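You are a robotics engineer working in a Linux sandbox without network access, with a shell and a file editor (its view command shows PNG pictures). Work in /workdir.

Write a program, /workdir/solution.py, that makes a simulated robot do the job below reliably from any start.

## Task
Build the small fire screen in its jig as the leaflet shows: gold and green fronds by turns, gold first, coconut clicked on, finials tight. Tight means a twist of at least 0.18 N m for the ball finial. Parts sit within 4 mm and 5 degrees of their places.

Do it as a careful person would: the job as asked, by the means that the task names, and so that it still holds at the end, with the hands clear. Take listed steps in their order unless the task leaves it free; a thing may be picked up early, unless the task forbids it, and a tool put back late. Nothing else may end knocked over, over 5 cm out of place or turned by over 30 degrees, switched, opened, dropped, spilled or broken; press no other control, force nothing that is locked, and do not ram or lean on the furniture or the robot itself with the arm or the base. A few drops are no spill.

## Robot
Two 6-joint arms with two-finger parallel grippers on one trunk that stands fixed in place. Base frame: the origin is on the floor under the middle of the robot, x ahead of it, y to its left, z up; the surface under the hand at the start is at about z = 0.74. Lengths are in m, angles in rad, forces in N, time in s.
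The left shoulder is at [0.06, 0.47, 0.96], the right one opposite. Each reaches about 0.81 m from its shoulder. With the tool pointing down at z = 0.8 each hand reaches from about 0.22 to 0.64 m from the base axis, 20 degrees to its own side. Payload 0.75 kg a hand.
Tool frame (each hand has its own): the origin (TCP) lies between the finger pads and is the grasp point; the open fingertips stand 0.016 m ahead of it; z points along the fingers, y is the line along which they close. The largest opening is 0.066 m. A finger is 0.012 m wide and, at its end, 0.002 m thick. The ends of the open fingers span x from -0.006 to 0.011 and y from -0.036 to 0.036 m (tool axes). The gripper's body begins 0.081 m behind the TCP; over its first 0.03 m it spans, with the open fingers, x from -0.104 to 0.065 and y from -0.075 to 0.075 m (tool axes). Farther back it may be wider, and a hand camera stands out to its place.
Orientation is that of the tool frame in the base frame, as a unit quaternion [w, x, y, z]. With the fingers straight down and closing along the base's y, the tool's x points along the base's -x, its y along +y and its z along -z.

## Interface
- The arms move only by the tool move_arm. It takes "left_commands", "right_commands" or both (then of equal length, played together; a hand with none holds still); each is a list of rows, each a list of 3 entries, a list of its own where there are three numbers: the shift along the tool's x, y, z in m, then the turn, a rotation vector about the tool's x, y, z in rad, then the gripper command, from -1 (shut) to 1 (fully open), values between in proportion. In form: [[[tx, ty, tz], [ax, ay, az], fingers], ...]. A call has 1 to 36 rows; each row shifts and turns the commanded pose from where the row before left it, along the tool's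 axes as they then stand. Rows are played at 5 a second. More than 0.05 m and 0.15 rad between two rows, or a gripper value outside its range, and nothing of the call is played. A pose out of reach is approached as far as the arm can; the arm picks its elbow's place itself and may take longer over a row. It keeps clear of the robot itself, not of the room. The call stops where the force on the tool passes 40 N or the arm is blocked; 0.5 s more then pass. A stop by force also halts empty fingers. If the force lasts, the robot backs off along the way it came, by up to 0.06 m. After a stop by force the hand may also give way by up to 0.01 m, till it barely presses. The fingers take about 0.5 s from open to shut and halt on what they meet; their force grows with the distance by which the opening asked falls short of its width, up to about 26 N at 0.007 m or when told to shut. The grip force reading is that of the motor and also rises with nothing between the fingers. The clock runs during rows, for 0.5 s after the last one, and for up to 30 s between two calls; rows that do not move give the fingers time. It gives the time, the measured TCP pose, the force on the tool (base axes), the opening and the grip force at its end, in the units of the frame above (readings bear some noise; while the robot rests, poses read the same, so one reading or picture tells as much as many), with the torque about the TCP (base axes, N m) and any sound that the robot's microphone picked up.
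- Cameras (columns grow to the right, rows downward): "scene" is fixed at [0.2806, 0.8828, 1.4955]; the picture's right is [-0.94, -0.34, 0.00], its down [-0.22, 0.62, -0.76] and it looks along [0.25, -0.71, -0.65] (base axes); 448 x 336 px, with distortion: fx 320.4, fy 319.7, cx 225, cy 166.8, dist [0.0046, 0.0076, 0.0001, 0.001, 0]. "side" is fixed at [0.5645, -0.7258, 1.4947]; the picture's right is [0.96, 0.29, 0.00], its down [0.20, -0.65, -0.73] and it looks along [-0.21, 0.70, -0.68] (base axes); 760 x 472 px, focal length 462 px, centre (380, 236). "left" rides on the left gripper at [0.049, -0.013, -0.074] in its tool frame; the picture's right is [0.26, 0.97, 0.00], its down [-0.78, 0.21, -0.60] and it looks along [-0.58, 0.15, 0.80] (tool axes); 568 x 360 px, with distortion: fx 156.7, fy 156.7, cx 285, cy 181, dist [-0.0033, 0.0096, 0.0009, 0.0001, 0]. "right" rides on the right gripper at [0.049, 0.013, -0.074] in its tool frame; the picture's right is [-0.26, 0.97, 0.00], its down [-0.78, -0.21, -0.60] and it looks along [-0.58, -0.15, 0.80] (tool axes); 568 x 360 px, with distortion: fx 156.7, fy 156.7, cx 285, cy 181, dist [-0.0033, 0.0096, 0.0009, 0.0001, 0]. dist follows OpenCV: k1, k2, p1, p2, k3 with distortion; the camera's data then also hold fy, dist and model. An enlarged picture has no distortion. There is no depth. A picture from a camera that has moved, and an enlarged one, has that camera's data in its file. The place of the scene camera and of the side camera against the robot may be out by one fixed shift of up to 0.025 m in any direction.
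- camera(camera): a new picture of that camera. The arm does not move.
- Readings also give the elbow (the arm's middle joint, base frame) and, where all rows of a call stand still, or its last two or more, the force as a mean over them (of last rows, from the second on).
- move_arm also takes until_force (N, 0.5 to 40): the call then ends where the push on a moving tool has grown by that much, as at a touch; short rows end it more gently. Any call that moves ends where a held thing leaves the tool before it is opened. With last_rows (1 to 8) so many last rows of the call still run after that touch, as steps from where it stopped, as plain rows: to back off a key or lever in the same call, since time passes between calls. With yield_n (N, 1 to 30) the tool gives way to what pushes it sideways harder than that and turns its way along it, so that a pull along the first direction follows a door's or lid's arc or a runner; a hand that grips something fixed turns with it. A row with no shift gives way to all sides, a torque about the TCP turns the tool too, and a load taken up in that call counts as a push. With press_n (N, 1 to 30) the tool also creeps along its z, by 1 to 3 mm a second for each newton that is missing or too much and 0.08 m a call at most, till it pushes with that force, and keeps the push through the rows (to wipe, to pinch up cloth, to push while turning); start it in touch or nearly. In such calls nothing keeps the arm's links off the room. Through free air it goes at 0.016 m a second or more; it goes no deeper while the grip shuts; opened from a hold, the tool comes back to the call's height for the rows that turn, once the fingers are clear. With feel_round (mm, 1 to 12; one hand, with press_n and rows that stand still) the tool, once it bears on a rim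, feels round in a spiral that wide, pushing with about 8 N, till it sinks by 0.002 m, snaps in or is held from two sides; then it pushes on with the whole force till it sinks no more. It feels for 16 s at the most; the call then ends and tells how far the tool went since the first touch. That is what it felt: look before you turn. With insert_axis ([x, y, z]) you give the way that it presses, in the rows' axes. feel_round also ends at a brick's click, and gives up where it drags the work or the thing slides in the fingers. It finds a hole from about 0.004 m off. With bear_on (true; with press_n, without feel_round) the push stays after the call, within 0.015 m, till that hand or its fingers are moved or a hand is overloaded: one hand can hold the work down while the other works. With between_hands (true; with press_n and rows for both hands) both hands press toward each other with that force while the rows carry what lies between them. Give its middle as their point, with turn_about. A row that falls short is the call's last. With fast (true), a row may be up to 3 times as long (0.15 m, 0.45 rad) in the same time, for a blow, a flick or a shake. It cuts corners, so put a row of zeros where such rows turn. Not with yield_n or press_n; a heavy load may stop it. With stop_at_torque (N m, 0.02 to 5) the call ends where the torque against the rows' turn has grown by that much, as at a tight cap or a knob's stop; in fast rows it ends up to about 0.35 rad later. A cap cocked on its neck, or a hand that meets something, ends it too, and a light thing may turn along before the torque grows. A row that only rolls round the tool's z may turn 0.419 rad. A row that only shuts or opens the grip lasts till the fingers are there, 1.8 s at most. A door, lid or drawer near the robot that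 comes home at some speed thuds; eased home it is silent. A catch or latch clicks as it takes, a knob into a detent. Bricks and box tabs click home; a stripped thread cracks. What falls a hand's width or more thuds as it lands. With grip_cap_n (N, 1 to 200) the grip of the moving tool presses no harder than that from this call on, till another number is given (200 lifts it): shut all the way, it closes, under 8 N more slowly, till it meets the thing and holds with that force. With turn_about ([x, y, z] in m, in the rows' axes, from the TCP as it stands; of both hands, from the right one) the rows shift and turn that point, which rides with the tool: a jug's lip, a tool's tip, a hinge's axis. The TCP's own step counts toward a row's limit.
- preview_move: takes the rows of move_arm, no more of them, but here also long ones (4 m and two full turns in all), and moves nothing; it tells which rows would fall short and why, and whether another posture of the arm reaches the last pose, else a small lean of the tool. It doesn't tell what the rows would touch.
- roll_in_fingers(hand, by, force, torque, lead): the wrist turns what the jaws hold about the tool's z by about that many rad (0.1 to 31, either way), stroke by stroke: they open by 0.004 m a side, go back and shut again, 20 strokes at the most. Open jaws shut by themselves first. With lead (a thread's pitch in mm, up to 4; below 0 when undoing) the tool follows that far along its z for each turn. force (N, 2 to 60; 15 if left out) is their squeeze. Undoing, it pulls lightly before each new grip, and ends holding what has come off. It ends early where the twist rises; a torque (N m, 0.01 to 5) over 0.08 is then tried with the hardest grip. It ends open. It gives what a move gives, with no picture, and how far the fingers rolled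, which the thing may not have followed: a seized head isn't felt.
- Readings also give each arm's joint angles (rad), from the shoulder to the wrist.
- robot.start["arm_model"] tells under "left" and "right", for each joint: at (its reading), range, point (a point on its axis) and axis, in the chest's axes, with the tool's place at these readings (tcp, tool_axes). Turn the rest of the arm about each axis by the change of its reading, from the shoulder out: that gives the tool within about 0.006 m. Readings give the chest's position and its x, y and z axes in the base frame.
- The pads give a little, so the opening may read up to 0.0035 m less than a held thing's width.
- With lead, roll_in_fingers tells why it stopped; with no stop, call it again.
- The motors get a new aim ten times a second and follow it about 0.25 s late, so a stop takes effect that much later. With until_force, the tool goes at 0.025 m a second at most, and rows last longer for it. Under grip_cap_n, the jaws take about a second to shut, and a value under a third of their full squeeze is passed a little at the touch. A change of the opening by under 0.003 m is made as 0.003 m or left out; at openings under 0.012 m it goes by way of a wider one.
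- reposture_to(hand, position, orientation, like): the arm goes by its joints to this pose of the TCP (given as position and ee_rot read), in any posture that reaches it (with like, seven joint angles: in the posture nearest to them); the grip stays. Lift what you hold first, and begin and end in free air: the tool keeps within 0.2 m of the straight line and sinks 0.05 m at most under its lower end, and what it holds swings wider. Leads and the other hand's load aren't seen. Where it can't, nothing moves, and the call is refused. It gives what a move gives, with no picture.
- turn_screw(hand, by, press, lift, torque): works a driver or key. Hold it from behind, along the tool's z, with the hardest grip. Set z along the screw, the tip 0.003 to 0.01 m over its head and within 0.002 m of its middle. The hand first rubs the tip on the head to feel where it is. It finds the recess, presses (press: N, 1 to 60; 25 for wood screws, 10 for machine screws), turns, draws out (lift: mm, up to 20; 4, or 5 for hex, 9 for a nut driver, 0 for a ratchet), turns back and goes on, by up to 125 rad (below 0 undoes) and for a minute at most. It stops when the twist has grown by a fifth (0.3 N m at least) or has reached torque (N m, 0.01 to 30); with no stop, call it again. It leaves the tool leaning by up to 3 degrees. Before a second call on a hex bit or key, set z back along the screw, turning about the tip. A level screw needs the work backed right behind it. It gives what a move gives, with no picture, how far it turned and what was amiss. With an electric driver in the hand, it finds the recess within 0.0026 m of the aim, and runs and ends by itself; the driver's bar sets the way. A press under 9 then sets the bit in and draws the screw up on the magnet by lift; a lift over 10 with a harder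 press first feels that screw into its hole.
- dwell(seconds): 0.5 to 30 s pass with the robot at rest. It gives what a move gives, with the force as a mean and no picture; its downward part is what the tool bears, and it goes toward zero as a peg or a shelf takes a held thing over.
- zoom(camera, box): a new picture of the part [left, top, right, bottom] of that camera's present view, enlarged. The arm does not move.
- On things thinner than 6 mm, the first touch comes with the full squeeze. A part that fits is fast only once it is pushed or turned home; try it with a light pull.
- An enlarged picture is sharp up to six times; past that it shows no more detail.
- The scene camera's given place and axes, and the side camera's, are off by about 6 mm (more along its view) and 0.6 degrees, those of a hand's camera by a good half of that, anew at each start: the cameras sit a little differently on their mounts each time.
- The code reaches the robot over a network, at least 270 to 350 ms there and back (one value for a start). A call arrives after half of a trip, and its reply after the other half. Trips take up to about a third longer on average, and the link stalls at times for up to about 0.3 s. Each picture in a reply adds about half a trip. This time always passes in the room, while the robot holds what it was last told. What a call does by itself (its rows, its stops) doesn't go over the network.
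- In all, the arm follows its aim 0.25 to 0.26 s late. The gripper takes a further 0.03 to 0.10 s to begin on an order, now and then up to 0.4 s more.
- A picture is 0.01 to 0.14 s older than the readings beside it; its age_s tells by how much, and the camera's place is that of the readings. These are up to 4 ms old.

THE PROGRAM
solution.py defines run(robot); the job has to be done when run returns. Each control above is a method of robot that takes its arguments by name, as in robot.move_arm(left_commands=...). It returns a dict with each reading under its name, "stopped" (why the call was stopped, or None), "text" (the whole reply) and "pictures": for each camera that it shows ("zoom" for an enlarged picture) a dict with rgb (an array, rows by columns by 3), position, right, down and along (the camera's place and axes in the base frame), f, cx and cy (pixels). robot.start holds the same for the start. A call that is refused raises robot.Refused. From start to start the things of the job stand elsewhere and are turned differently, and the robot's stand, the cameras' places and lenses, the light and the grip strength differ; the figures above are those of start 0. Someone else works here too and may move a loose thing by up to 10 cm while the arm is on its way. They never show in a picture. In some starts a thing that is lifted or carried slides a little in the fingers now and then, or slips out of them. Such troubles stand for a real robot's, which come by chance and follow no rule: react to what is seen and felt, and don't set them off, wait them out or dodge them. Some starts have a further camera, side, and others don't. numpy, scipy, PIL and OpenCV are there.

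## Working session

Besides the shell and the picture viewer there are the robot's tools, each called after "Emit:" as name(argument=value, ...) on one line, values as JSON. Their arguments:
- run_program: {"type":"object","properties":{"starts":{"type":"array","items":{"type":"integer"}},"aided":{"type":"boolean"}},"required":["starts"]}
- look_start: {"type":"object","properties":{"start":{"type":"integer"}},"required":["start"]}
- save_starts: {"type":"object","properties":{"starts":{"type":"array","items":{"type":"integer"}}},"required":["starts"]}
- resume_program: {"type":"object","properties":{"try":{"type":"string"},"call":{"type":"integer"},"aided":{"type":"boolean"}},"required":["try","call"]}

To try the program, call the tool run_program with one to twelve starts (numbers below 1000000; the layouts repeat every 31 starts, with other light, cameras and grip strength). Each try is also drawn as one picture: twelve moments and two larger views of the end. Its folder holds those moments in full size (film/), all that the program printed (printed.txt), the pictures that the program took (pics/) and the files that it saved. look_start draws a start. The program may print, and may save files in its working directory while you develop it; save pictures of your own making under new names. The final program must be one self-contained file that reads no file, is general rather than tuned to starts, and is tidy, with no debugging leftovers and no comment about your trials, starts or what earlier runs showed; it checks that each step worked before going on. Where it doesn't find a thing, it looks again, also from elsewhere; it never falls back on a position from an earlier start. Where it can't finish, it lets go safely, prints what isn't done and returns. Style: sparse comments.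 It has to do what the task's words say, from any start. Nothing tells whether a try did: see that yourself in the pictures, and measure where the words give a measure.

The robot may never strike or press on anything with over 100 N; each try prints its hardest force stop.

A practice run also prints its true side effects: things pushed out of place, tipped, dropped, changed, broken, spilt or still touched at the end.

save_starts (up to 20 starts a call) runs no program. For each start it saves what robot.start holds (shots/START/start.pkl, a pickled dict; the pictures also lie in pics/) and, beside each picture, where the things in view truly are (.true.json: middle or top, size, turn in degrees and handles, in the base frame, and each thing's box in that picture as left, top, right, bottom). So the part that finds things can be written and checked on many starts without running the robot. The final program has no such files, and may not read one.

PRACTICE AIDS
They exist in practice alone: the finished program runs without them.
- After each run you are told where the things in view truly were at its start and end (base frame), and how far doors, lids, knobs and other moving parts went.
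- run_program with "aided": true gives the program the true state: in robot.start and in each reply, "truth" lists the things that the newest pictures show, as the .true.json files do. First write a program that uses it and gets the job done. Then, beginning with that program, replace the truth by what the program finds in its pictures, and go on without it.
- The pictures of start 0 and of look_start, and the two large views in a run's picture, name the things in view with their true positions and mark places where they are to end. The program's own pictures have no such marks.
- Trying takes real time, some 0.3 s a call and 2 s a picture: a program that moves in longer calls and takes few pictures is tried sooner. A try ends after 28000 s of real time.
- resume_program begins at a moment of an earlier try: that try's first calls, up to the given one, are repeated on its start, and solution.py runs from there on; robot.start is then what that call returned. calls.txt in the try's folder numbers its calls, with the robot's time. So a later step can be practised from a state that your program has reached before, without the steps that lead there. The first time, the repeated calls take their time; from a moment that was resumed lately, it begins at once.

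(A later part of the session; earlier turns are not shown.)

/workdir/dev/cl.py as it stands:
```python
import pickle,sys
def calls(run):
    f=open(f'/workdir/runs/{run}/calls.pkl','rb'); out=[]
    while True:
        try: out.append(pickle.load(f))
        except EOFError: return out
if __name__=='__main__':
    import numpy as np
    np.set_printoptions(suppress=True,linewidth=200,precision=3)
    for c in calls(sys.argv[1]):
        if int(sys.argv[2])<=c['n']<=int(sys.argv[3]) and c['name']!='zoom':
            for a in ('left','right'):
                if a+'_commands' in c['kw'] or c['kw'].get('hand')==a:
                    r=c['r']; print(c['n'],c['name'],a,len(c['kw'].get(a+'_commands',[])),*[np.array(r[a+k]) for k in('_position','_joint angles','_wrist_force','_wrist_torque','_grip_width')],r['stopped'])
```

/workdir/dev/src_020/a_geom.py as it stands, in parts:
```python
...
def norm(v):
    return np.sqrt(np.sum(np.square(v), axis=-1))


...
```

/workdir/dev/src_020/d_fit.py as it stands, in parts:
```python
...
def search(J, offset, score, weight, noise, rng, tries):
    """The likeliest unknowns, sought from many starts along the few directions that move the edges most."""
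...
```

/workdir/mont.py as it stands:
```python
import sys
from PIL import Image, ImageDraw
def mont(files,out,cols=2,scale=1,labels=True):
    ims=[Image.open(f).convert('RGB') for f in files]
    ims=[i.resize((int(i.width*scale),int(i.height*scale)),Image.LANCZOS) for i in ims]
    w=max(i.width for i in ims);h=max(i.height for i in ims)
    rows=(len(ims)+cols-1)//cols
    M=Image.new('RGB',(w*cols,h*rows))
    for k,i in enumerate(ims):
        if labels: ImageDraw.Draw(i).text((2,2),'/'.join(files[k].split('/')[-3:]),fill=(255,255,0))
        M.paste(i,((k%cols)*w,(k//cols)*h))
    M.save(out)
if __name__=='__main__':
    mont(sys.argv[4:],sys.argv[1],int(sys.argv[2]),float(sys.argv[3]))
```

```bash
cd /workdir && rm -f v/*; python mont.py v/a.png 1 1 runs/020_start205/look_0167_*.jpg runs/020_start205/look_0177_*.jpg runs/020_start205/look_0209_*.jpg; grep -a "misfit" runs/020_start205/log.txt | sed -n '14,200p' | awk 'NR%6==0' | cut -c1-110; echo; for f in runs/0{19,20}_*/log.txt; do grep -a -A1 "look trunk" $f | grep -a misfit | head -2 | sed 's/.*misfit//' | cut -c1-50 | tr '\n' ' '; echo $f | cut -c6-18; done
```

```text
[240 410s c29]   misfit [35.51  9.14  3.16] [ 0.3  9.8 35.3]mm [ 0.4 -2.5  1.9]deg
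[279 478s c30]   misfit [24.07  2.71  0.81] [-0.5 -2.7 24.1]mm [-0.6  0.6 -0.1]deg
[308 528s c30]   misfit [23.3   1.    0.77] [-0.7  0.8 23.3]mm [-0.1  0.8  0.1]deg
[333 578s c31]   misfit [22.06  1.7   0.44] [-1.4 -1.5 22. ]mm [-0.4  0.  -0.1]deg
[364 630s c32]   misfit [22.18  1.44  0.91] [-1.2 -1.2 22.2]mm [-0.2  0.8 -0.4]deg
[391 673s c32]   misfit [21.96  1.23  0.77] [ 0.3 -1.2 22. ]mm [-0.2  0.7 -0.2]deg
[412 711s c33]   misfit [43.55  2.94  0.61] [ 2.   1.  43.6]mm [ 0.2 -0.5 -0.1]deg
[442 760s c33]   misfit [22.16  1.19  1.05] [-1.1 -0.9 22.1]mm [-0.8 -0.2  0.6]deg
[472 810s c34]   misfit [22.13  1.66  0.13] [ 1.4 -0.6 22.1]mm [-0.1 -0.1 -0. ]deg
[502 861s c35]   misfit [22.21  0.56  0.25] [ 0.4  0.2 22.2]mm [ 0.1  0.1 -0.2]deg
[529 904s c35]   misfit [22.06  0.98  0.3 ] [ 0.6 -0.8 22.1]mm [-0.3 -0.1  0.1]deg
[550 942s c36]   misfit [42.78  1.31  0.53] [ 0.4  1.  42.8]mm [ 0.3 -0.4 -0. ]deg
[579 990s c36]   misfit [22.75  1.41  0.1 ] [ 1.2  0.4 22.8]mm [-0.1  0.1 -0. ]deg
[610 1042s c37]   misfit [21.96  1.61  0.38] [ 0.9 -1.2 22. ]mm [-0.2 -0.2  0.2]deg
[642 1100s c38]   misfit [22.51  3.5   1.76] [-3.6 -0.4 22.5]mm [-0.1  1.6  0.7]deg
[661 1134s c38]   misfit [21.64  0.89  0.76] [ 0.2  0.7 21.6]mm [-0.2 -0.7  0.2]deg
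[691 1185s c39]   misfit [21.54  0.57  0.42] [ 0.   0.5 21.5]mm [-0.1 -0.4  0. ]deg
[722 1237s c40]   misfit [21.57  0.84  0.35] [-0.8 -0.4 21.6]mm [-0.2 -0.2  0.2]deg
[750 1282s c41]   misfit [21.06  1.22  0.85] [-1.3 -0.3 21. ]mm [-0.6  0.5 -0.3]deg
[781 1334s c41]   misfit [21.09  1.46  1.01] [-0.9 -1.4 21.1]mm [-0.7  0.7  0. ]deg
[800 1367s c42]   misfit [21.3   0.53  0.28] [ 0.3 -0.3 21.3]mm [-0.2 -0.2 -0.2]deg
[830 1418s c42]   misfit [21.87  0.88  0.45] [ 0.8 -0.  21.9]mm [-0.2 -0.4 -0.1]deg
[863 1473s c43]   misfit [21.08  1.58  0.69] [-1.7 -0.7 21.1]mm [-0.1  0.5 -0.5]deg
[891 1517s c44]   misfit [21.34  1.29  0.2 ] [-1.3  0.3 21.3]mm [-0.1  0.1  0.1]deg
[923 1571s c44]   misfit [21.06  1.75  0.52] [-1.3 -1.1 21.1]mm [-0.3  0.1 -0.4]deg
[942 1605s c45]   misfit [20.9   1.06  0.33] [-1.3  0.3 20.9]mm [-0.2  0.1 -0.2]deg
[974 1658s c46]   misfit [21.84  0.95  0.18] [-0.3 -1.  21.8]mm [-0.1 -0.1  0. ]deg

 [0.24 0.54 0.27] [ 0.2 -0.5  0.2]mm [-0.1 -0.2  0  [-0.41  0.26  1.59] [-0.2 -0.2 -0.4]mm [-1.2 -0.7 019_start176/
 [0.63 0.36 0.96] [ 0.3 -0.2  0.6]mm [-0.3  0.4  0  [0.86 0.25 1.33] [ 0.2 -0.1  0.9]mm [-0.9  1.   0 019_start177/
019_start178/
 [-0.72  1.72  0.75] [ 1.3 -1.2 -0.7]mm [-0.6  0.4  [-0.99  1.02  1.1 ] [ 0.2 -1.  -1. ]mm [-0.8 -0.6 019_start179/
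 [0.08 1.86 1.66] [ 0.5 -1.8  0.1]mm [-0.6  0.9  1  [-0.17  1.46  2.13] [ 0.3 -1.4 -0.2]mm [-1.4  1.  019_start180/
 [1.45 1.02 1.68] [ 0.2 -1.   1.4]mm [-1.   0.5 -1  [-0.54  0.44  1.81] [-0.4 -0.3 -0.5]mm [-1.1 -1.4 019_start181/
 [-0.35  0.1   0.57] [ 0.  -0.1 -0.3]mm [ 0.1  0.   [-0.62  0.07  1.01] [-0.1  0.  -0.6]mm [-0.9 -0.4 019_start182/
 [1.82 0.77 0.68] [-0.5  0.6  1.8]mm [-0.1  0.2  0  [2.29 1.29 0.19] [-1.   0.9  2.3]mm [-0.   0.  -0 019_start183/
019_start184/
 [-0.76  0.27  1.02] [-0.2 -0.2 -0.8]mm [ 0.5  0.1  [-0.79  0.79  0.86] [-0.6  0.6 -0.8]mm [-0.7 -0.4 019_start185/
019_start186/
 [-0.38  1.48  1.19] [ 0.2 -1.5 -0.4]mm [-0.6 -0.8  [-0.59  1.    1.99] [-0.7 -0.7 -0.6]mm [-1.1 -1.7 019_start187/
 [-0.27  0.3   0.67] [-0.3  0.  -0.3]mm [-0.   0.3  [-0.23  0.63  1.69] [-0.6  0.2 -0.2]mm [-1.1 -0.1 020_start190/
 [-1.12  0.37  0.71] [ 0.3 -0.2 -1.1]mm [ 0.2  0.7  [-0.47  0.68  2.1 ] [ 0.7 -0.1 -0.5]mm [-0.6  1.1 020_start194/
 [0.9  0.24 1.07] [ 0.2 -0.1  0.9]mm [-0.9  0.5 -0  [0.66 0.44 1.2 ] [ 0.  -0.4  0.7]mm [-1.   0.7  0 020_start195/
 [-2.33  1.73  0.97] [ 0.9 -1.5 -2.3]mm [-0.2  0.4  [-2.99  1.9   1.11] [ 0.9 -1.7 -3. ]mm [-0.8 -0.2 020_start198/
 [-0.16  0.97  0.84] [ 0.3 -0.9 -0.2]mm [ 0.6 -0.1  [-0.83  0.37  1.06] [ 0.1 -0.4 -0.8]mm [-1.   0.2 020_start199/
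 [-0.63  0.33  1.53] [-0.2 -0.3 -0.6]mm [-0.3 -1.3  [-0.46  0.51  2.35] [-0.5 -0.2 -0.5]mm [-0.8 -1.4 020_start200/
 [0.25 0.67 1.39] [-0.6 -0.3  0.3]mm [-0.2 -0.2 -1  [0.64 0.34 1.07] [-0.3 -0.1  0.6]mm [-0.9 -0.  -0 020_start202/
 [-0.11  0.39  2.83] [ 0.1  0.4 -0.1]mm [-0.4  1.3  [-0.42  0.47  2.68] [ 0.4  0.2 -0.4]mm [-0.3  1.6 020_start203/
 [2.03 1.62 1.23] [ 0.8 -1.4  2.1]mm [0.1 0.9 0.8]  [2.18 1.83 0.95] [ 0.8 -1.6  2.2]mm [-0.2  0.9  0 020_start204/
 [0.05 3.83 1.56] [ 2.5 -2.9  0.1]mm [-0.6 -0.8 -1  [-1.29  4.17  0.96] [ 2.4 -3.4 -1.3]mm [ 0.1 -0.6 020_start205/
 [0.42 0.56 1.46] [-0.  -0.6  0.4]mm [ 0.3 -0.5 -1  [-0.23  0.76  1.06] [-0.6  0.4 -0.2]mm [-0.8 -0.5 020_start209/
 [0.42 0.54 1.  ] [-0.2 -0.5  0.4]mm [-0.5 -0.5  0  [-0.36  0.52  1.39] [-0.4 -0.3 -0.4]mm [-0.7 -1.1 020_start215/
```

View /workdir/v/a.png

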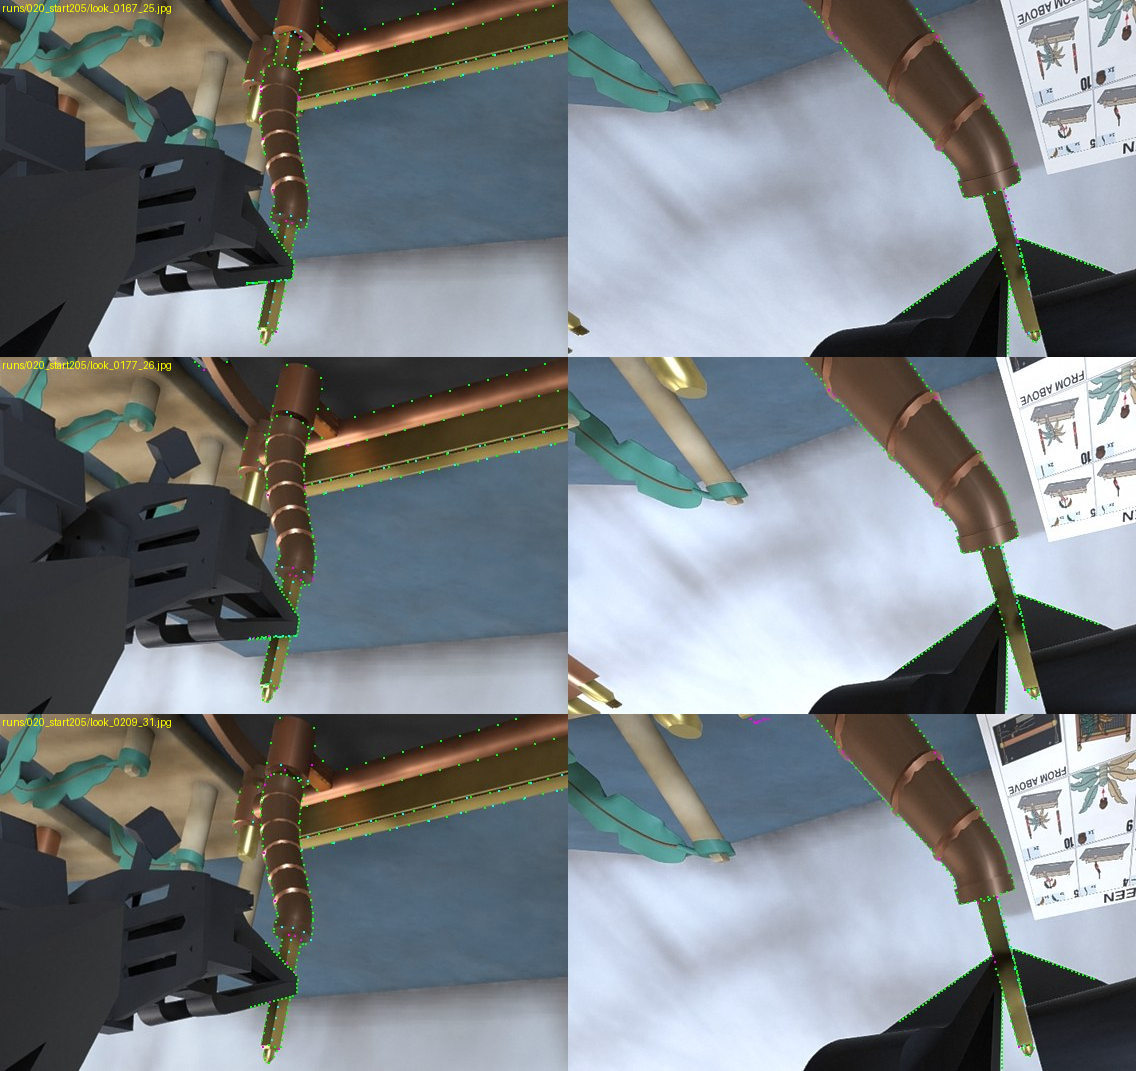

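```bash
cd /workdir && tail -12 runs/020_start205/log.txt | grep -av "glide" | cut -c1-200; for s in 190 198 200; do echo == $s; n=$(grep -a "===== panel" runs/020_start$s/log.txt | sed 's/^\[\([0-9]*\).*/\1/' | head -1);  m=$(grep -a "===== plain" runs/020_start$s/log.txt | sed 's/^\[\([0-9]*\).*/\1/' | head -1); ./lv 20 $s $n $m 130 | grep -a "plan\|TROUBLE\|misfit\|grip\|panel lean\|rock" | tail -22; done; grep -a "TROUBLE\|=====" runs/020_start190/log.txt | tail -8 | cut -c1-100
```

```text
[976 1661s c46] --  call 976 MB 233 277
[976 1661s c46] TROUBLE giving up on the trunk
[976 1661s c48] aside trunk ['hand over right at [0, 30, 125] tilt 76>94 lee 0.35 0.70 q4 1.0 1.0'] [array([ 0.35, -0.02,  1.09])]
[977 1672s c48] travel right 3 34 [-0.5 -1.8  0.8]mm [-0.2 -0.5  0.2]deg [ 0.5   0.14  1.56  1.71  1.05 -0.99]
[978 1679s c48] travel left 2 30 [ 0.2 -0.1  1.8]mm [-0.7 -0.2  0. ]deg [-1.29  0.22  1.85  2.26  0.9   0.64]
[980 1679s c49] look trunk ['left', 'right'] [-2.9 -1.7 -0. ]mm [-1.   0.5  1.3]deg trunk:0.83/1375 green rac:0.74/92 f:0.97/280 f:1.00/284 f:0.98/212 f:0.91/228
[983 1684s c49] grip trunk 19.9 21.2
[986 1691s c49] travel right 2 13 [-0.3  0.6  1.4]mm [0.4 0.  0.1]deg [-0.12 -1.    2.33  0.69  1.27 -0.92]
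[986 1691s c49] END ['trunk']
== 190
808 panel lean -0.5 abs -4.5 rail -0.1 base [1.3 1.1 22.7]
808 plan plain rail [12.52] ['fit left at [0, 30, 12] tilt 50>50 -0.4 0.8']
815 TROUBLE the hand is blocked at the plain rail
818 panel lean -1.0 abs -4.0 rail -2.1 base [0.4 0.3 22.5]
818 plan plain rail [15.09] ['fit left at [0, 30, 12] tilt 44>47 0.4 0.9']
826 grip plain rail 21.1 21.8
830 TROUBLE a move was stopped: the plain rail slipped out
833 panel lean -1.0 abs -3.8 rail -2.0 base [0.3 0.1 22.5]
838 plan plain rail [13.88] ['fit left at [0, 30, 12] tilt 36>41 -0.3 0.9']
845 TROUBLE the hand is blocked at the plain rail
848 panel lean -1.1 abs -3.8 rail -1.0 base [0.5 0.3 22.4]
848 plan plain rail [15.32] ['fit left at [0, 30, 12] tilt 44>47 0.3 0.9']
858 grip plain rail 20.9 21.8
877 misfit [20.05 0.88 0.76] [-1. -1. 20.] [-0.1 0.9 -0.1]
880 panel lean -1.3 abs -3.0 rail -1.5 base [0.3 0.5 22.8]
888 misfit [10.2 0.37 3.31] [-0.4 -0.4 10.2] [0.5 -4.1 -0.1]
893 misfit [0.97 0.38 1.06] [0.1 0.5 1.] [-0. -1.3 -0.]
900 panel lean -0.3 abs -2.6 rail -1.7 base [0. -0.2 23.1]
900 misfit [-0.62 0.88 3.56] [-1. 0.9 -0.6] [0.3 4.4 0.]
901 plan finial [2.48] ['fit left at [0, 0, 28] tilt 37>37 0.4 1.0']
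901 plan finial [inf 4.49] ['lay down right at [0, 0, 28] tilt 13>8 1.0 0.9', 'fit left at [0, 0, 28] tilt 47>49 0.7 0.6']
== 198
664 panel lean -0.5 abs -3.0 rail 0.6 base [-0. 0.4 22.3]
664 plan plain rail [5.77] ['fit left at [0, 0, 12] tilt 38>33 1.6 1.3']
669 grip plain rail 20.9 21.8
670 TROUBLE a move was stopped: the plain rail slipped out
673 panel lean -0.1 abs -3.0 rail 0.6 base [0.1 0.2 22.7]
677 plan plain rail [5.87] ['fit left at [0, 0, 12] tilt 34>33 0.5 1.3']
682 TROUBLE the hand is blocked at the plain rail
685 panel lean -0.7 abs -2.6 rail 1.3 base [-0.6 1.6 22.7]
685 plan plain rail [6.8] ['fit left at [0, -15, 12] tilt 38>33 1.7 1.3']
694 grip plain rail 20.7 21.8
710 misfit [13.41 1.13 1.32] [-1.4 1.2 13.4] [0.6 1.5 -0.1]
713 panel lean 2.3 abs 0.1 rail -1.5 base [-0.5 0.1 22.4]
723 misfit [4.97 0.08 0.76] [-0.1 -0.1 5.] [0.4 -0.8 0.1]
728 misfit [0.92 0.16 0.29] [-0.2 -0.2 0.9] [0.3 -0.2 0.1]
735 panel lean 0.2 abs -1.4 rail -1.8 base [0.2 -0.1 22.]
735 misfit [-0.12 0.31 1.29] [-0.5 -0.2 -0.1] [0.7 -1.4 0.]
736 plan finial [2.03] ['fit left at [0, 0, 28] tilt 26>24 0.8 1.2']
736 plan finial [inf 4.] ['lay down right at [0, 0, 28] tilt 12>12 1.0 0.9', 'fit left at [0, 0, 28] tilt 21>25 0.9 1.2']
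== 200
805 panel lean -0.8 abs -3.1 rail -0.4 base [-0.3 -5.9 23.1]
805 plan plain rail [12.46] ['fit left at [0, 15, 12] tilt 46>44 -0.3 1.0']
812 TROUBLE the hand is blocked at the plain rail
815 panel lean -1.0 abs -3.4 rail -1.8 base [-0.1 -7.5 23.4]
815 plan plain rail [13.59] ['fit left at [0, 15, 12] tilt 44>44 0.3 1.0']
822 TROUBLE the hand is blocked at the plain rail
825 panel lean -1.2 abs -3.4 rail -2.2 base [-0.2 -8. 23.5]
825 plan plain rail [15.3] ['fit left at [0, 30, 12] tilt 50>50 0.4 0.7']
829 TROUBLE the plain rail has moved
844 panel lean -1.1 abs -4.0 rail -2.5 base [0.5 -8.8 23.3]
844 plan plain rail [15.28] ['fit left at [0, 30, 12] tilt 50>50 0.5 0.7']
853 grip plain rail 21.3 21.8
871 misfit [12.38 0.64 1.28] [-1. 0.5 12.4] [-1.2 -1.1 -0.1]
874 panel lean -0.3 abs -4.7 rail -1.5 base [0.6 -10.3 24.1]
884 misfit [5.21 0.18 1.59] [-0.4 0.1 5.2] [1.3 -1.5 -0.]
888 misfit [0.85 0.46 1.8] [-0.7 -0.4 0.9] [-0.3 2.2 -0.1]
895 panel lean -3.0 abs -4.7 rail 0.6 base [-0.2 -10.7 23.9]
895 misfit [0.33 0.51 2.45] [-0.9 0.4 0.3] [-0.3 3.1 -0.1]
896 plan finial [inf 4.52] ['lay down right at [0, 0, 28] tilt 2>2 0.8 1.1', 'fit left at [0, 0, 28] tilt 32>37 0.8 1.0']
896 plan finial [inf 4.69] ['lay down right at [0, 0, 28] tilt 2>2 0.9 1.1', 'fit left at [0, 0, 28] tilt 38>37 0.6 1.0']
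[830 1431s c138] TROUBLE a move was stopped: the plain rail slipped out
[845 1456s c141] TROUBLE the hand is blocked at the plain rail
[901 1528s c146] ===== plain rail call 901 MB 272 328
[1040 1902s c151] ===== finial call 1040 MB 273 328
[1059 1924s c153] TROUBLE a move was stopped: stopped in row 6 (right hand): the force on the tool p
[1075 1945s c155] TROUBLE a move was stopped: stopped in row 7 (right hand): the force on the tool p
[1102 1974s c159] TROUBLE the hand is blocked at the finial
[1374 2491s c171] ===== finial call 1374 MB 273 328
```

```bash
cd /workdir; ./lv 20 200 798 853 150 | grep -v "^.* -- " | awk '!($2=="look" && $3=="panel" && seen[$1]++)' | head -48; grep -a "glide" runs/020_start200/log.txt | grep -a "^\[8[012][0-9] " | cut -c1-130 | head; rm -f v/*; ls runs/020_start200/look_08[01]*; python mont.py v/a.png 1 0.8 $(ls runs/020_start200/look_0805_*.jpg | head -1) runs/020_start200/look_08{09,10}_*.jpg 2>/dev/null
```

```text
801 look panel [dls] [0.6 -5. 0.9] [-0.3 -0.8 0.] panel:0.90 upright:0.67
801 panel lean -1.0 abs -3.9 rail -0.2 base [0.4 -4.7 23.4]
801 misfit [1. 1.91 0.76] [0.4 -4.7 1.] [1.8 0.5 -179.9]
802 ===== panel call 802 MB 275 330
805 look panel [dls] [-0.3 -1.4 -0.3] [-0. -0.8 0.] panel:0.94 upright:0.70
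805 panel lean -0.8 abs -3.1 rail -0.4 base [-0.3 -5.9 23.1]
805 plan plain rail [12.46] ['fit left at [0, 15, 12] tilt 46>44 -0.3 1.0']
810 look plain rail [lr] [-0.2 0.4 0.3] [0.1 4. 0.2] plain rai:0.98 rail rack:0.98
812 TROUBLE the hand is blocked at the plain rail
815 look panel [dsr] [-0.3 -1.4 0.7] [-0.1 -0.8 0.1] panel:0.79 upright:0.77
815 panel lean -1.0 abs -3.4 rail -1.8 base [-0.1 -7.5 23.4]
815 plan plain rail [13.59] ['fit left at [0, 15, 12] tilt 44>44 0.3 1.0']
820 look plain rail [lr] [-0.4 -0.6 0.5] [-0. -0.3 -0.] plain rai:0.96 rail rack:0.97
822 TROUBLE the hand is blocked at the plain rail
825 look panel [dsr] [-0.2 -0.4 0.1] [0. -0.4 0.1] panel:0.78 upright:0.71
825 panel lean -1.2 abs -3.4 rail -2.2 base [-0.2 -8. 23.5]
825 plan plain rail [15.3] ['fit left at [0, 30, 12] tilt 50>50 0.4 0.7']
829 look plain rail [lr] [-6.7 2.5 1.] [0. -0.2 0.1] plain rai:0.95 rail rack:0.38
829 TROUBLE the plain rail has moved
832 review rail rack
839 find rail rack [([0.66, 5325.21]), ([0.3 , 5082.52]), ([0.66, 5311.04])] [(1.9, [413, 65, 739]), (1.3, [411, 147, 740])]
843 look panel [dls] [0.2 0.8 -1.5] [0.5 -0.2 0.2] panel:0.62 upright:0.92
844 look panel [dlsr] [0.3 -0.5 -0.4] [-0. -0.4 0.1] panel:0.55 upright:0.92
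844 panel lean -1.1 abs -4.0 rail -2.5 base [0.5 -8.8 23.3]
844 plan plain rail [15.28] ['fit left at [0, 30, 12] tilt 50>50 0.5 0.7']
848 look plain rail [lr] [4.7 -1.2 -1.1] [0.1 0.7 -0.2] plain rai:0.96 rail rack:0.98
853 grip plain rail 21.3 21.8
[811 1411s c132]   glide 0.0 [ 2.   1.8 -8.1]mm [0.7 0.6 0.2]deg [-1.5  1.6  1.5] [ 0.09 -0.06  0.01] 
[812 1413s c132]   glide 0.0 [-0.1 -1.6 -6.3]mm [ 0.4  0.5 -0.5]deg [ 1.7 -1.9 -2.2] [-0.01  0.03  0.05] 
[821 1429s c134]   glide 0.0 [-4.1  3.3 -5.5]mm [0.6 0.9 0.2]deg [-1.   1.9  0.4] [-0.09  0.02 -0.03] 
[822 1431s c134]   glide 0.0 [-7.4  2.  -5. ]mm [ 0.3  0.9 -0.2]deg [ 1.3 -1.4 -1.6] [0.04 0.02 0.04] 
runs/020_start200/look_0801_128.jpg
runs/020_start200/look_0801_129.jpg
runs/020_start200/look_0801_130.jpg
runs/020_start200/look_0801_131.jpg
runs/020_start200/look_0801_132.jpg
runs/020_start200/look_0805_133.jpg
runs/020_start200/look_0805_134.jpg
runs/020_start200/look_0805_135.jpg
runs/020_start200/look_0805_136.jpg
runs/020_start200/look_0805_137.jpg
runs/020_start200/look_0810_138.jpg
runs/020_start200/look_0815_139.jpg
runs/020_start200/look_0815_140.jpg
runs/020_start200/look_0815_141.jpg
runs/020_start200/look_0815_142.jpg
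runs/020_start200/look_0815_143.jpg
```

```bash
cd /workdir && f() { grep -a "glide\|travel left\|TROUBLE" runs/020_start$1/log.txt | awk -v a=$2 -v b=$3 '{n=substr($1,2)+0} n>=a&&n<=b' | cut -c1-150; }; f 200 806 853; echo; f 190 809 845 | head -12; echo; f 198 665 694; python dev/cl.py 020_start200 806 812 | cut -c1-200
```

```text
[808 1408s c132] travel left 4 16 [ 1.4  2.8 -9.3]mm [0.4 0.5 0.2]deg [-0.8   0.41  2.19  0.98 -0.35  0.03]
[811 1411s c132]   glide 0.0 [ 2.   1.8 -8.1]mm [0.7 0.6 0.2]deg [-1.5  1.6  1.5] [ 0.09 -0.06  0.01] 
[812 1413s c132]   glide 0.0 [-0.1 -1.6 -6.3]mm [ 0.4  0.5 -0.5]deg [ 1.7 -1.9 -2.2] [-0.01  0.03  0.05] 
[812 1413s c132] TROUBLE the hand is blocked at the plain rail
[818 1426s c134] travel left 4 12 [-6.4  2.6 -6.9]mm [ 0.5  0.9 -0.4]deg [-0.78  0.4   2.17 -1.86  0.36  2.84]
[821 1429s c134]   glide 0.0 [-4.1  3.3 -5.5]mm [0.6 0.9 0.2]deg [-1.   1.9  0.4] [-0.09  0.02 -0.03] 
[822 1431s c134]   glide 0.0 [-7.4  2.  -5. ]mm [ 0.3  0.9 -0.2]deg [ 1.3 -1.4 -1.6] [0.04 0.02 0.04] 
[822 1431s c134] TROUBLE the hand is blocked at the plain rail
[827 1447s c136] travel left 3 54 [-2.5  1.2 -4.8]mm [ 0.2  0.5 -0.3]deg [-0.83  0.38  2.31 -2.57  0.45 -2.63]
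[829 1447s c136] TROUBLE the plain rail has moved
[832 1460s c137] travel left 2 48 [-0.9  1.3 -4.2]mm [-0.6  0.7 -0.3]deg [-0.15 -0.96  2.34 -0.42  1.16  0.78]
[846 1481s c140] travel left 2 48 [ 0.5 -0.7 -0.2]mm [0.3 0.3 0.1]deg [-0.85  0.34  2.34 -2.65  0.44 -2.58]
[849 1485s c140]   glide 0.0 [-2.8  2.1 -4.7]mm [0.4 0.5 0.1]deg [0.  1.  2.2] [ 0.07 -0.01  0.  ] 
[850 1486s c140]   glide 0.0 [-2.7  1.8 -3. ]mm [ 0.4  0.3 -0.1]deg [ 0.3 -0.5 -3. ] [-0.11 -0.01 -0.02] 
[851 1487s c140]   glide 0.0 [-1.6  1.6 -1.1]mm [ 0.2  0.3 -0.3]deg [-0.2 -0.2 -2.4] [0.14 0.06 0.01] 
[852 1488s c140]   glide 0.0 [-1.  -1.7  0.9]mm [-0.3 -0.1 -0.1]deg [-1.7  1.5  2.1] [0.04 0.02 0.06] 

[811 1400s c136] travel left 4 24 [ 0.2 -4.  -7.5]mm [-0.1  0.8 -0.7]deg [-0.78  0.39  2.28  0.66 -0.45  0.27]
[814 1403s c136]   glide 0.0 [-2.7 -0.8 -6.8]mm [ 0.2  0.6 -0.3]deg [-1.4  2.1  1.9] [0.04 0.   0.02] 
[815 1405s c136]   glide 0.0 [-2.  -0.7 -7.1]mm [ 0.5  0.8 -0.1]deg [-0.3 -0.3 -3.2] [-0.09  0.01  0.01] 
[815 1405s c136] TROUBLE the hand is blocked at the plain rail
[821 1418s c138] travel left 4 9 [-3.  -0.2 -1.4]mm [ 0.3  0.2 -0.3]deg [-0.72  0.35  2.21 -1.91  0.37  2.79]
[824 1421s c138]   glide 0.0 [-1.7  0.7 -1. ]mm [ 0.   0.3 -0.2]deg [-2.4  1.6  1.3] [-0.05  0.   -0.01] 
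[825 1422s c138]   glide 0.0 [-0.  -0.3 -0.1]mm [ 0.1 -0.2 -0. ]deg [ 0.5  0.6 -1.6] [ 0.   -0.01 -0.02] 
[827 1427s c138]   glide 2 [-1.1 -0.3  0.6]mm [ 0.1  0.3 -0.1]deg [ 1.3  0.5 -5. ] [ 0.03  0.05 -0.1 ] 
[830 1431s c138] TROUBLE a move was stopped: the plain rail slipped out
[834 1437s c139] travel left 2 15 [-0.4  2.7  0.3]mm [-0.3  0.2  0.5]deg [-0.14 -0.98  2.33 -0.47  1.15  0.67]
[841 1450s c141] travel left 4 10 [-2.6  7.3 -8.4]mm [ 1.3  0.1 -0.1]deg [-1.01  0.41  2.02 -2.07 -0.32 -0.33]
[844 1454s c141]   glide 0.0 [-1.8  5.3 -4.6]mm [ 0.8  0.4 -0.2]deg [-1.3  2.1  2.3] [ 0.05 -0.05  0.09] 

[665 1114s c95] travel left 3 35 [ 0.1 -1.2  2.1]mm [-0.2  0.  -0.3]deg [-1.09  0.92  1.01  0.31  1.8  -2.58]
[668 1117s c95]   glide 0.0 [ 0.4 -0.7  0.3]mm [-0.   0.1 -0. ]deg [ 1.8 -5.9 -1. ] [0.05 0.05 0.05] 
[670 1121s c95] TROUBLE a move was stopped: the plain rail slipped out
[674 1129s c95] travel left 2 26 [-1.  -1.2 -5.7]mm [1. 1. 0.]deg [-0.21 -0.96  2.33 -0.38  1.14  0.67]
[678 1136s c98] travel left 2 14 [-3.9  2.9 -9.1]mm [0.9 0.6 0. ]deg [-0.68  0.33  2.19 -1.08  0.56  1.93]
[681 1140s c98]   glide 0.0 [-2.4  2.7 -5.2]mm [0.7 0.6 0.2]deg [-0.5  2.5  2.2] [ 0.    0.04 -0.09] 
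[682 1142s c98]   glide 0.0 [-2.4  0.8 -4.2]mm [ 0.4  0.6 -0.2]deg [ 1.8 -1.7 -3.1] [ 0.01 -0.08  0.09] 
[682 1142s c98] TROUBLE the hand is blocked at the plain rail
[687 1157s c101] travel left 3 43 [-2.9  0.8 -4.7]mm [ 0.4  0.2 -0.1]deg [-1.1   1.    0.88  0.3   1.87 -2.56]
[690 1160s c102]   glide 0.0 [-1.2  0.1 -2.8]mm [ 0.3  0.3 -0.1]deg [ 3.1 -5.9 -1.9] [0.05 0.05 0.01] 
[691 1161s c102]   glide 0.0 [-1.1  0.3 -2.6]mm [ 0.3  0.3 -0.1]deg [ 2.5 -5.3 -1.7] [0.05 0.06 0.02] 
[692 1162s c102]   glide 0.0 [-1.   0.2 -2.4]mm [ 0.3  0.3 -0.1]deg [ 1.2 -4.5 -2.8] [0.02 0.04 0.03] 
[693 1163s c102]   glide 0.0 [ 0.1  0.3 -0.2]mm [-0.2 -0.2 -0.1]deg [ 2.5 -5.3 -3. ] [0.04 0.06 0.03] 
806 move_arm left 9 [0.468 0.067 1.188] [ 0.761  0.075  0.     1.534  0.225  0.248 -1.03 ] [ 3.5 -2.4  0.6] [0.09 0.08 0.  ] 0.0107 None
807 reposture_to left 0 [0.489 0.081 1.277] [ 0.757  0.08   0.     1.536  0.251 -0.237 -1.054] [-0.9  0.3  0.4] [ 0.02  0.09 -0.02] 0.0107 None
808 move_arm left 16 [0.338 0.102 0.812] [ 0.799  0.415  0.     2.189 -0.981 -0.354 -0.03 ] [ 0.  -0.9  0.6] [0.09 0.01 0.05] 0.0326 None
811 move_arm left 7 [0.355 0.072 0.784] [ 0.81   0.557  0.     2.018 -1.194 -0.332  0.236] [-1.5  1.6  1.5] [ 0.09 -0.06  0.01] 0.0326 None
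812 move_arm left 5 [0.345 0.101 0.809] [ 0.773  0.433  0.     2.126 -1.33  -0.344  0.34 ] [ 1.7 -1.9 -2.2] [-0.01  0.03  0.05] 0.0326 None
```

View /workdir/v/a.png

```text
The path /workdir/v/a.png does not exist. Please provide a valid path.
```

```bash
cd /workdir && cat > dev/t2.py <<'E'
import re,glob,numpy as np
R=[]
for f in glob.glob('/workdir/runs/0[12][089]_*/log.txt'):
    if f[14:17] not in('018','019','020'): continue
    last={}
    for l in open(f,errors='ignore'):
        m=re.search(r'travel (\w+) (\d+) \d+ \[([^\]]*)\]mm',l)
        if m:
            v=np.array(m[3].split(),float)
            if m[1] in last: R.append((*last[m[1]],*v))
            last[m[1]]=v
R=np.array(R); n=np.linalg.norm(R[:,:3],axis=1)
for a,b in((0,2),(2,3),(3,4),(4,5),(5,7),(7,10),(10,99)):
    k=(n>=a)&(n<b); print(a,b,k.sum(),'carry',(np.sum(R[k,:3]*R[k,3:])/np.sum(R[k,:3]**2)).round(2),'z carry',(np.sum(R[k,2]*R[k,5])/np.sum(R[k,2]**2)).round(2),R[k,:3].mean(0).round(1))
E
python dev/t2.py;  ./lv 20 190 1040 1125 150 | grep -v "^.* -- " | head -40; grep -a "glide" runs/020_start190/log.txt | awk '{n=substr($1,2)+0} n>=1050&&n<=1060' | cut -c1-150; python mont.py v/a.png 1 0.8 runs/020_start200/look_0805_133.jpg
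```

```text
0 2 1261 carry -0.02 z carry -0.02 [-0.1 -0.   0.1]
2 3 673 carry -0.04 z carry -0.06 [-0.3 -0.1  0.2]
3 4 278 carry -0.13 z carry -0.23 [-0.2 -0.1 -0.1]
4 5 97 carry -0.02 z carry -0.08 [-0.8 -0.4 -0.5]
5 7 66 carry 0.25 z carry 0.3 [-1.4 -0.1 -1.1]
7 10 24 carry 0.16 z carry 0.22 [-1.2 -0.6 -2.3]
10 99 21 carry -0.01 z carry 0.03 [-0.8 -0.8 -2.3]
1040 ===== finial call 1040 MB 273 328
1041 review green rack
1048 find green rack [([0.62, 3908.52]), ([0.23, 4034.72]), ([0.63, 3919.78])] [(2.8, [535, -149, 740]), (2.3, [497, -155, 739])]
1051 find green rack [([0.61, 3904.78]), ([0.14, 4170.26]), ([0.21, 4133.74])] [(2.8, [535, -150, 739]), (2.2, [536, -166, 739])]
1054 find green rack [([0.61, 3893.15]), ([0.2 , 3868.85]), ([0.11, 4158.28])] [(2.8, [536, -150, 739]), (2.3, [531, -143, 739])]
1055 plan finial [2.63] ['fit right at [0, 0, 28] tilt 48>46 0.9 0.8']
1058 look finial [rd] [-0.3 1. -0.2] [-0.5 -0.3 1.4] finial:0.99 green rac:0.51
1059 STOP move_arm stopped in row 6 (right hand): the force on the tool passed its limit at 40 N (the readings are from after the stop); the coanded p
1059 TROUBLE a move was stopped: stopped in row 6 (right hand): the force on the tool passed its limit at 40 N (the readings are from after the stop);
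1060 review foot rack
1067 find foot rack [([0.43, 3376.23]), ([0.41, 3488.91]), ([0.35, 3515.72])] [(0.3, [633, -170, 739]), (0.2, [649, -211, 739])]
1070 find foot rack [([0.34, 3266.88]), ([0.47, 3587.07]), ([0.55, 3597.82])] [(0.3, [636, -174, 740]), (0.2, [650, -214, 739])]
1071 plan finial [2.66] ['fit right at [0, 0, 28] tilt 47>46 0.9 0.8']
1074 look finial [rd] [0.4 -0.5 -0.5] [0.5 0.1 0.9] finial:0.99 green rac:0.15
1075 STOP move_arm stopped in row 7 (right hand): the force on the tool passed its limit at 40 N (the readings are from after the stop); the coanded p
1075 TROUBLE a move was stopped: stopped in row 7 (right hand): the force on the tool passed its limit at 40 N (the readings are from after the stop);
1076 review green rack
1083 find green rack [([0.64, 3678.4]), ([0.25, 3813.9]), ([0.64, 3712.39])] [(2.7, [560, -156, 740]), (2.3, [524, -148, 740])]
1086 find green rack [([0.66, 3706.1]), ([0.12, 3933.13]), ([0.13, 4010.76])] [(2.7, [562, -148, 740]), (2.1, [562, -163, 740])]
1086 review foot rack
1093 find foot rack [([0.42, 3566.8]), ([0.37, 3389.68]), ([0.43, 3664.9])] [(0.2, [653, -222, 739]), (0.2, [653, -192, 740])]
1096 find foot rack [([0.43, 3654.24]), ([0.3 , 4214.58]), ([0.27, 3757.51])] [(0.2, [651, -223, 739]), (0.2, [617, -232, 740])]
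1097 plan finial [2.65] ['fit right at [0, 0, 28] tilt 48>46 0.9 0.8']
1100 look finial [rd] [0.1 0.5 0.3] [0. 0. 0.7] finial:1.00 green rac:0.46
1102 TROUBLE the hand is blocked at the finial
1103 review foot rack
1110 find foot rack [([0.41, 3412.77]), ([0.44, 3718.29]), ([0.42, 3446.06])] [(0.3, [655, -185, 739]), (0.2, [667, -230, 739])]
1113 find foot rack [([0.6 , 3761.69]), ([0.25, 3582.28])] [(0.3, [650, -221, 739]), (0.1, [629, -100, 739])]
1114 plan finial [2.84] ['fit right at [0, 0, 28] tilt 53>46 1.2 0.8']
1117 look finial [rs] [-0.4 0.9 -0.4] [-0. 0. -1.1] finial:0.97 green rac:0.55
1119 grip finial 25.7 26.6
1120 glide 0 [-1. 1.1 1.4] [0.4 0.3 -0.2] [1.5 3.1 -3.1] [0.08 0. 0.08] 
1122 look finial [rs] [-0.1 0.3 -0.1] [0.7 0.5 1.9] finial:0.94 green rac:0.17
```

View /workdir/v/a.png

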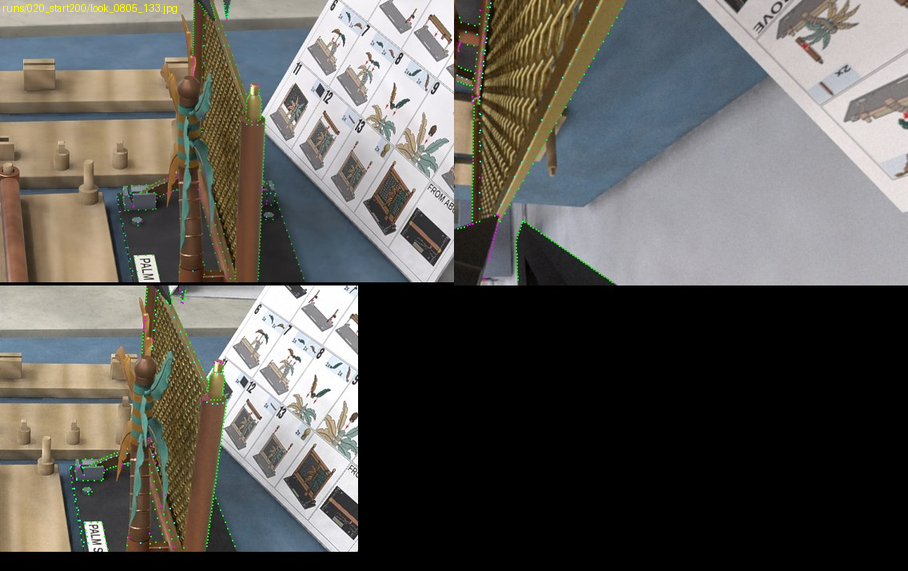

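```bash
cd /workdir; grep -a "find .*rack\|review\|TROUBLE" runs/020_start190/log.txt | sed 's/array//g; s/  */ /g' | cut -c1-190 | head -32; grep -a "green rac:" runs/020_start190/log.txt | sed 's/^\[\([0-9]*\).*green rac:\([^ ]*\).*/\1:\2/' | tr '\n' ' '; rm -f v/*; python mont.py v/a.png 1 0.8 runs/020_start190/look_1058_*.jpg runs/020_start190/film/00*.png runs/020_start190/film/11*.png
```

```text
[18 24s c1] find rail rack [([ 0.87, 1359.32])] [(0.6, [429, 57, 740]), (0.5, [425, 170, 739])]
[18 24s c4] find green rack [([ 0.73, 7230.98]), ([ 0.2 , 7481.29])] [(4.2, [544, -171, 739]), (3.0, [540, -202, 740])]
[18 24s c5] find gold rack [([ 0.77, 7899.74])] [(6.0, [551, 299, 739]), (2.0, [599, 298, 740])]
[18 24s c6] find foot rack [([ 0.87, 6098.28])] [(4.8, [598, -363, 740]), (1.4, [687, 574, 740])]
[18 24s c7] find panel rack [([ 0.9 , 4543.32])] [(4.9, [581, 550, 739]), (-inf, [582, 550, 740])]
[371 601s c53] TROUBLE the arching green frond has moved
[425 724s c70] TROUBLE a move was stopped: the rising gold frond slipped out
[697 1226s c120] TROUBLE the upright is not where it was expected
[715 1253s c124] TROUBLE the upright is not where it was expected
[717 1268s c124] review foot rack
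[724 1268s c125] find foot rack [([ 0.35, 3119.11]), ([ 0.4, 3289.2]), ([ 0.3 , 3144.97])] [(0.4, [602, -127, 739]), (0.3, [636, -177, 740])]
[753 1312s c127] review foot rack
[760 1312s c128] find foot rack [([ 0.37, 3070.29]), ([ 0.25, 3977.65]), ([ 0.3 , 3518.42])] [(0.6, [603, -129, 739]), (0.4, [577, -115, 739])]
[763 1312s c128] find foot rack [([ 0.37, 3309.63]), ([ 0.41, 3319.93]), ([ 0.35, 3299.78])] [(0.6, [604, -148, 740]), (0.5, [630, -146, 740])]
[815 1405s c136] TROUBLE the hand is blocked at the plain rail
[830 1431s c138] TROUBLE a move was stopped: the plain rail slipped out
[845 1456s c141] TROUBLE the hand is blocked at the plain rail
[916 1542s c148] find green rack [([ 0.68, 2836.44]), ([ 0.11, 2947.2 ]), ([ 0.67, 2836.23])] [(2.1, [536, -146, 740]), (1.6, [548, -170, 740])]
[1041 1906s c151] review green rack
[1048 1906s c152] find green rack [([ 0.62, 3908.52]), ([ 0.23, 4034.72]), ([ 0.63, 3919.78])] [(2.8, [535, -149, 740]), (2.3, [497, -155, 739])]
[1051 1906s c153] find green rack [([ 0.61, 3904.78]), ([ 0.14, 4170.26]), ([ 0.21, 4133.74])] [(2.8, [535, -150, 739]), (2.2, [536, -166, 739])]
[1054 1906s c153] find green rack [([ 0.61, 3893.15]), ([ 0.2 , 3868.85]), ([ 0.11, 4158.28])] [(2.8, [536, -150, 739]), (2.3, [531, -143, 739])]
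[1059 1924s c153] TROUBLE a move was stopped: stopped in row 6 (right hand): the force on the tool passed its limit at 40 N (the readings are from after the stop); the commanded pose is now 
[1060 1928s c153] review foot rack
[1067 1928s c154] find foot rack [([ 0.43, 3376.23]), ([ 0.41, 3488.91]), ([ 0.35, 3515.72])] [(0.3, [633, -170, 739]), (0.2, [649, -211, 739])]
[1070 1928s c155] find foot rack [([ 0.34, 3266.88]), ([ 0.47, 3587.07]), ([ 0.55, 3597.82])] [(0.3, [636, -174, 740]), (0.2, [650, -214, 739])]
[1075 1945s c155] TROUBLE a move was stopped: stopped in row 7 (right hand): the force on the tool passed its limit at 40 N (the readings are from after the stop); the commanded pose is now 
[1076 1949s c155] review green rack
[1083 1949s c157] find green rack [([ 0.64, 3678.4 ]), ([ 0.25, 3813.9 ]), ([ 0.64, 3712.39])] [(2.7, [560, -156, 740]), (2.3, [524, -148, 740])]
[1086 1949s c157] find green rack [([ 0.66, 3706.1 ]), ([ 0.12, 3933.13]), ([ 0.13, 4010.76])] [(2.7, [562, -148, 740]), (2.1, [562, -163, 740])]
[1086 1949s c157] review foot rack
[1093 1949s c158] find foot rack [([ 0.42, 3566.8 ]), ([ 0.37, 3389.68]), ([ 0.43, 3664.9 ])] [(0.2, [653, -222, 739]), (0.2, [653, -192, 740])]
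107:0.98/500 114:0.95/753 119:0.92/1205 147:0.94/144 152:0.71/96 233:0.90/1214 297:0.94/2067 302:0.96/1326 359:0.95/2648 364:0.93/2483 370:0.85/486 371:0.92/726 377:0.90/80 500:0.90/3543 506:0.94/3368 576:0.94/2893 581:0.98/2523 606:0.97/761 611:0.97/805 702:0.00/114 702:0.00/103 702:0.00/108 706:0.00/73 706:0.00/73 706:0.00/73 728:0.05/98 728:0.05/98 728:0.05/113 732:0.12/200 904:0.01/360 909:0.13/530 1058:0.51/1345 1074:0.15/1324 1100:0.46/813 1117:0.55/837 1122:0.17/605 
```

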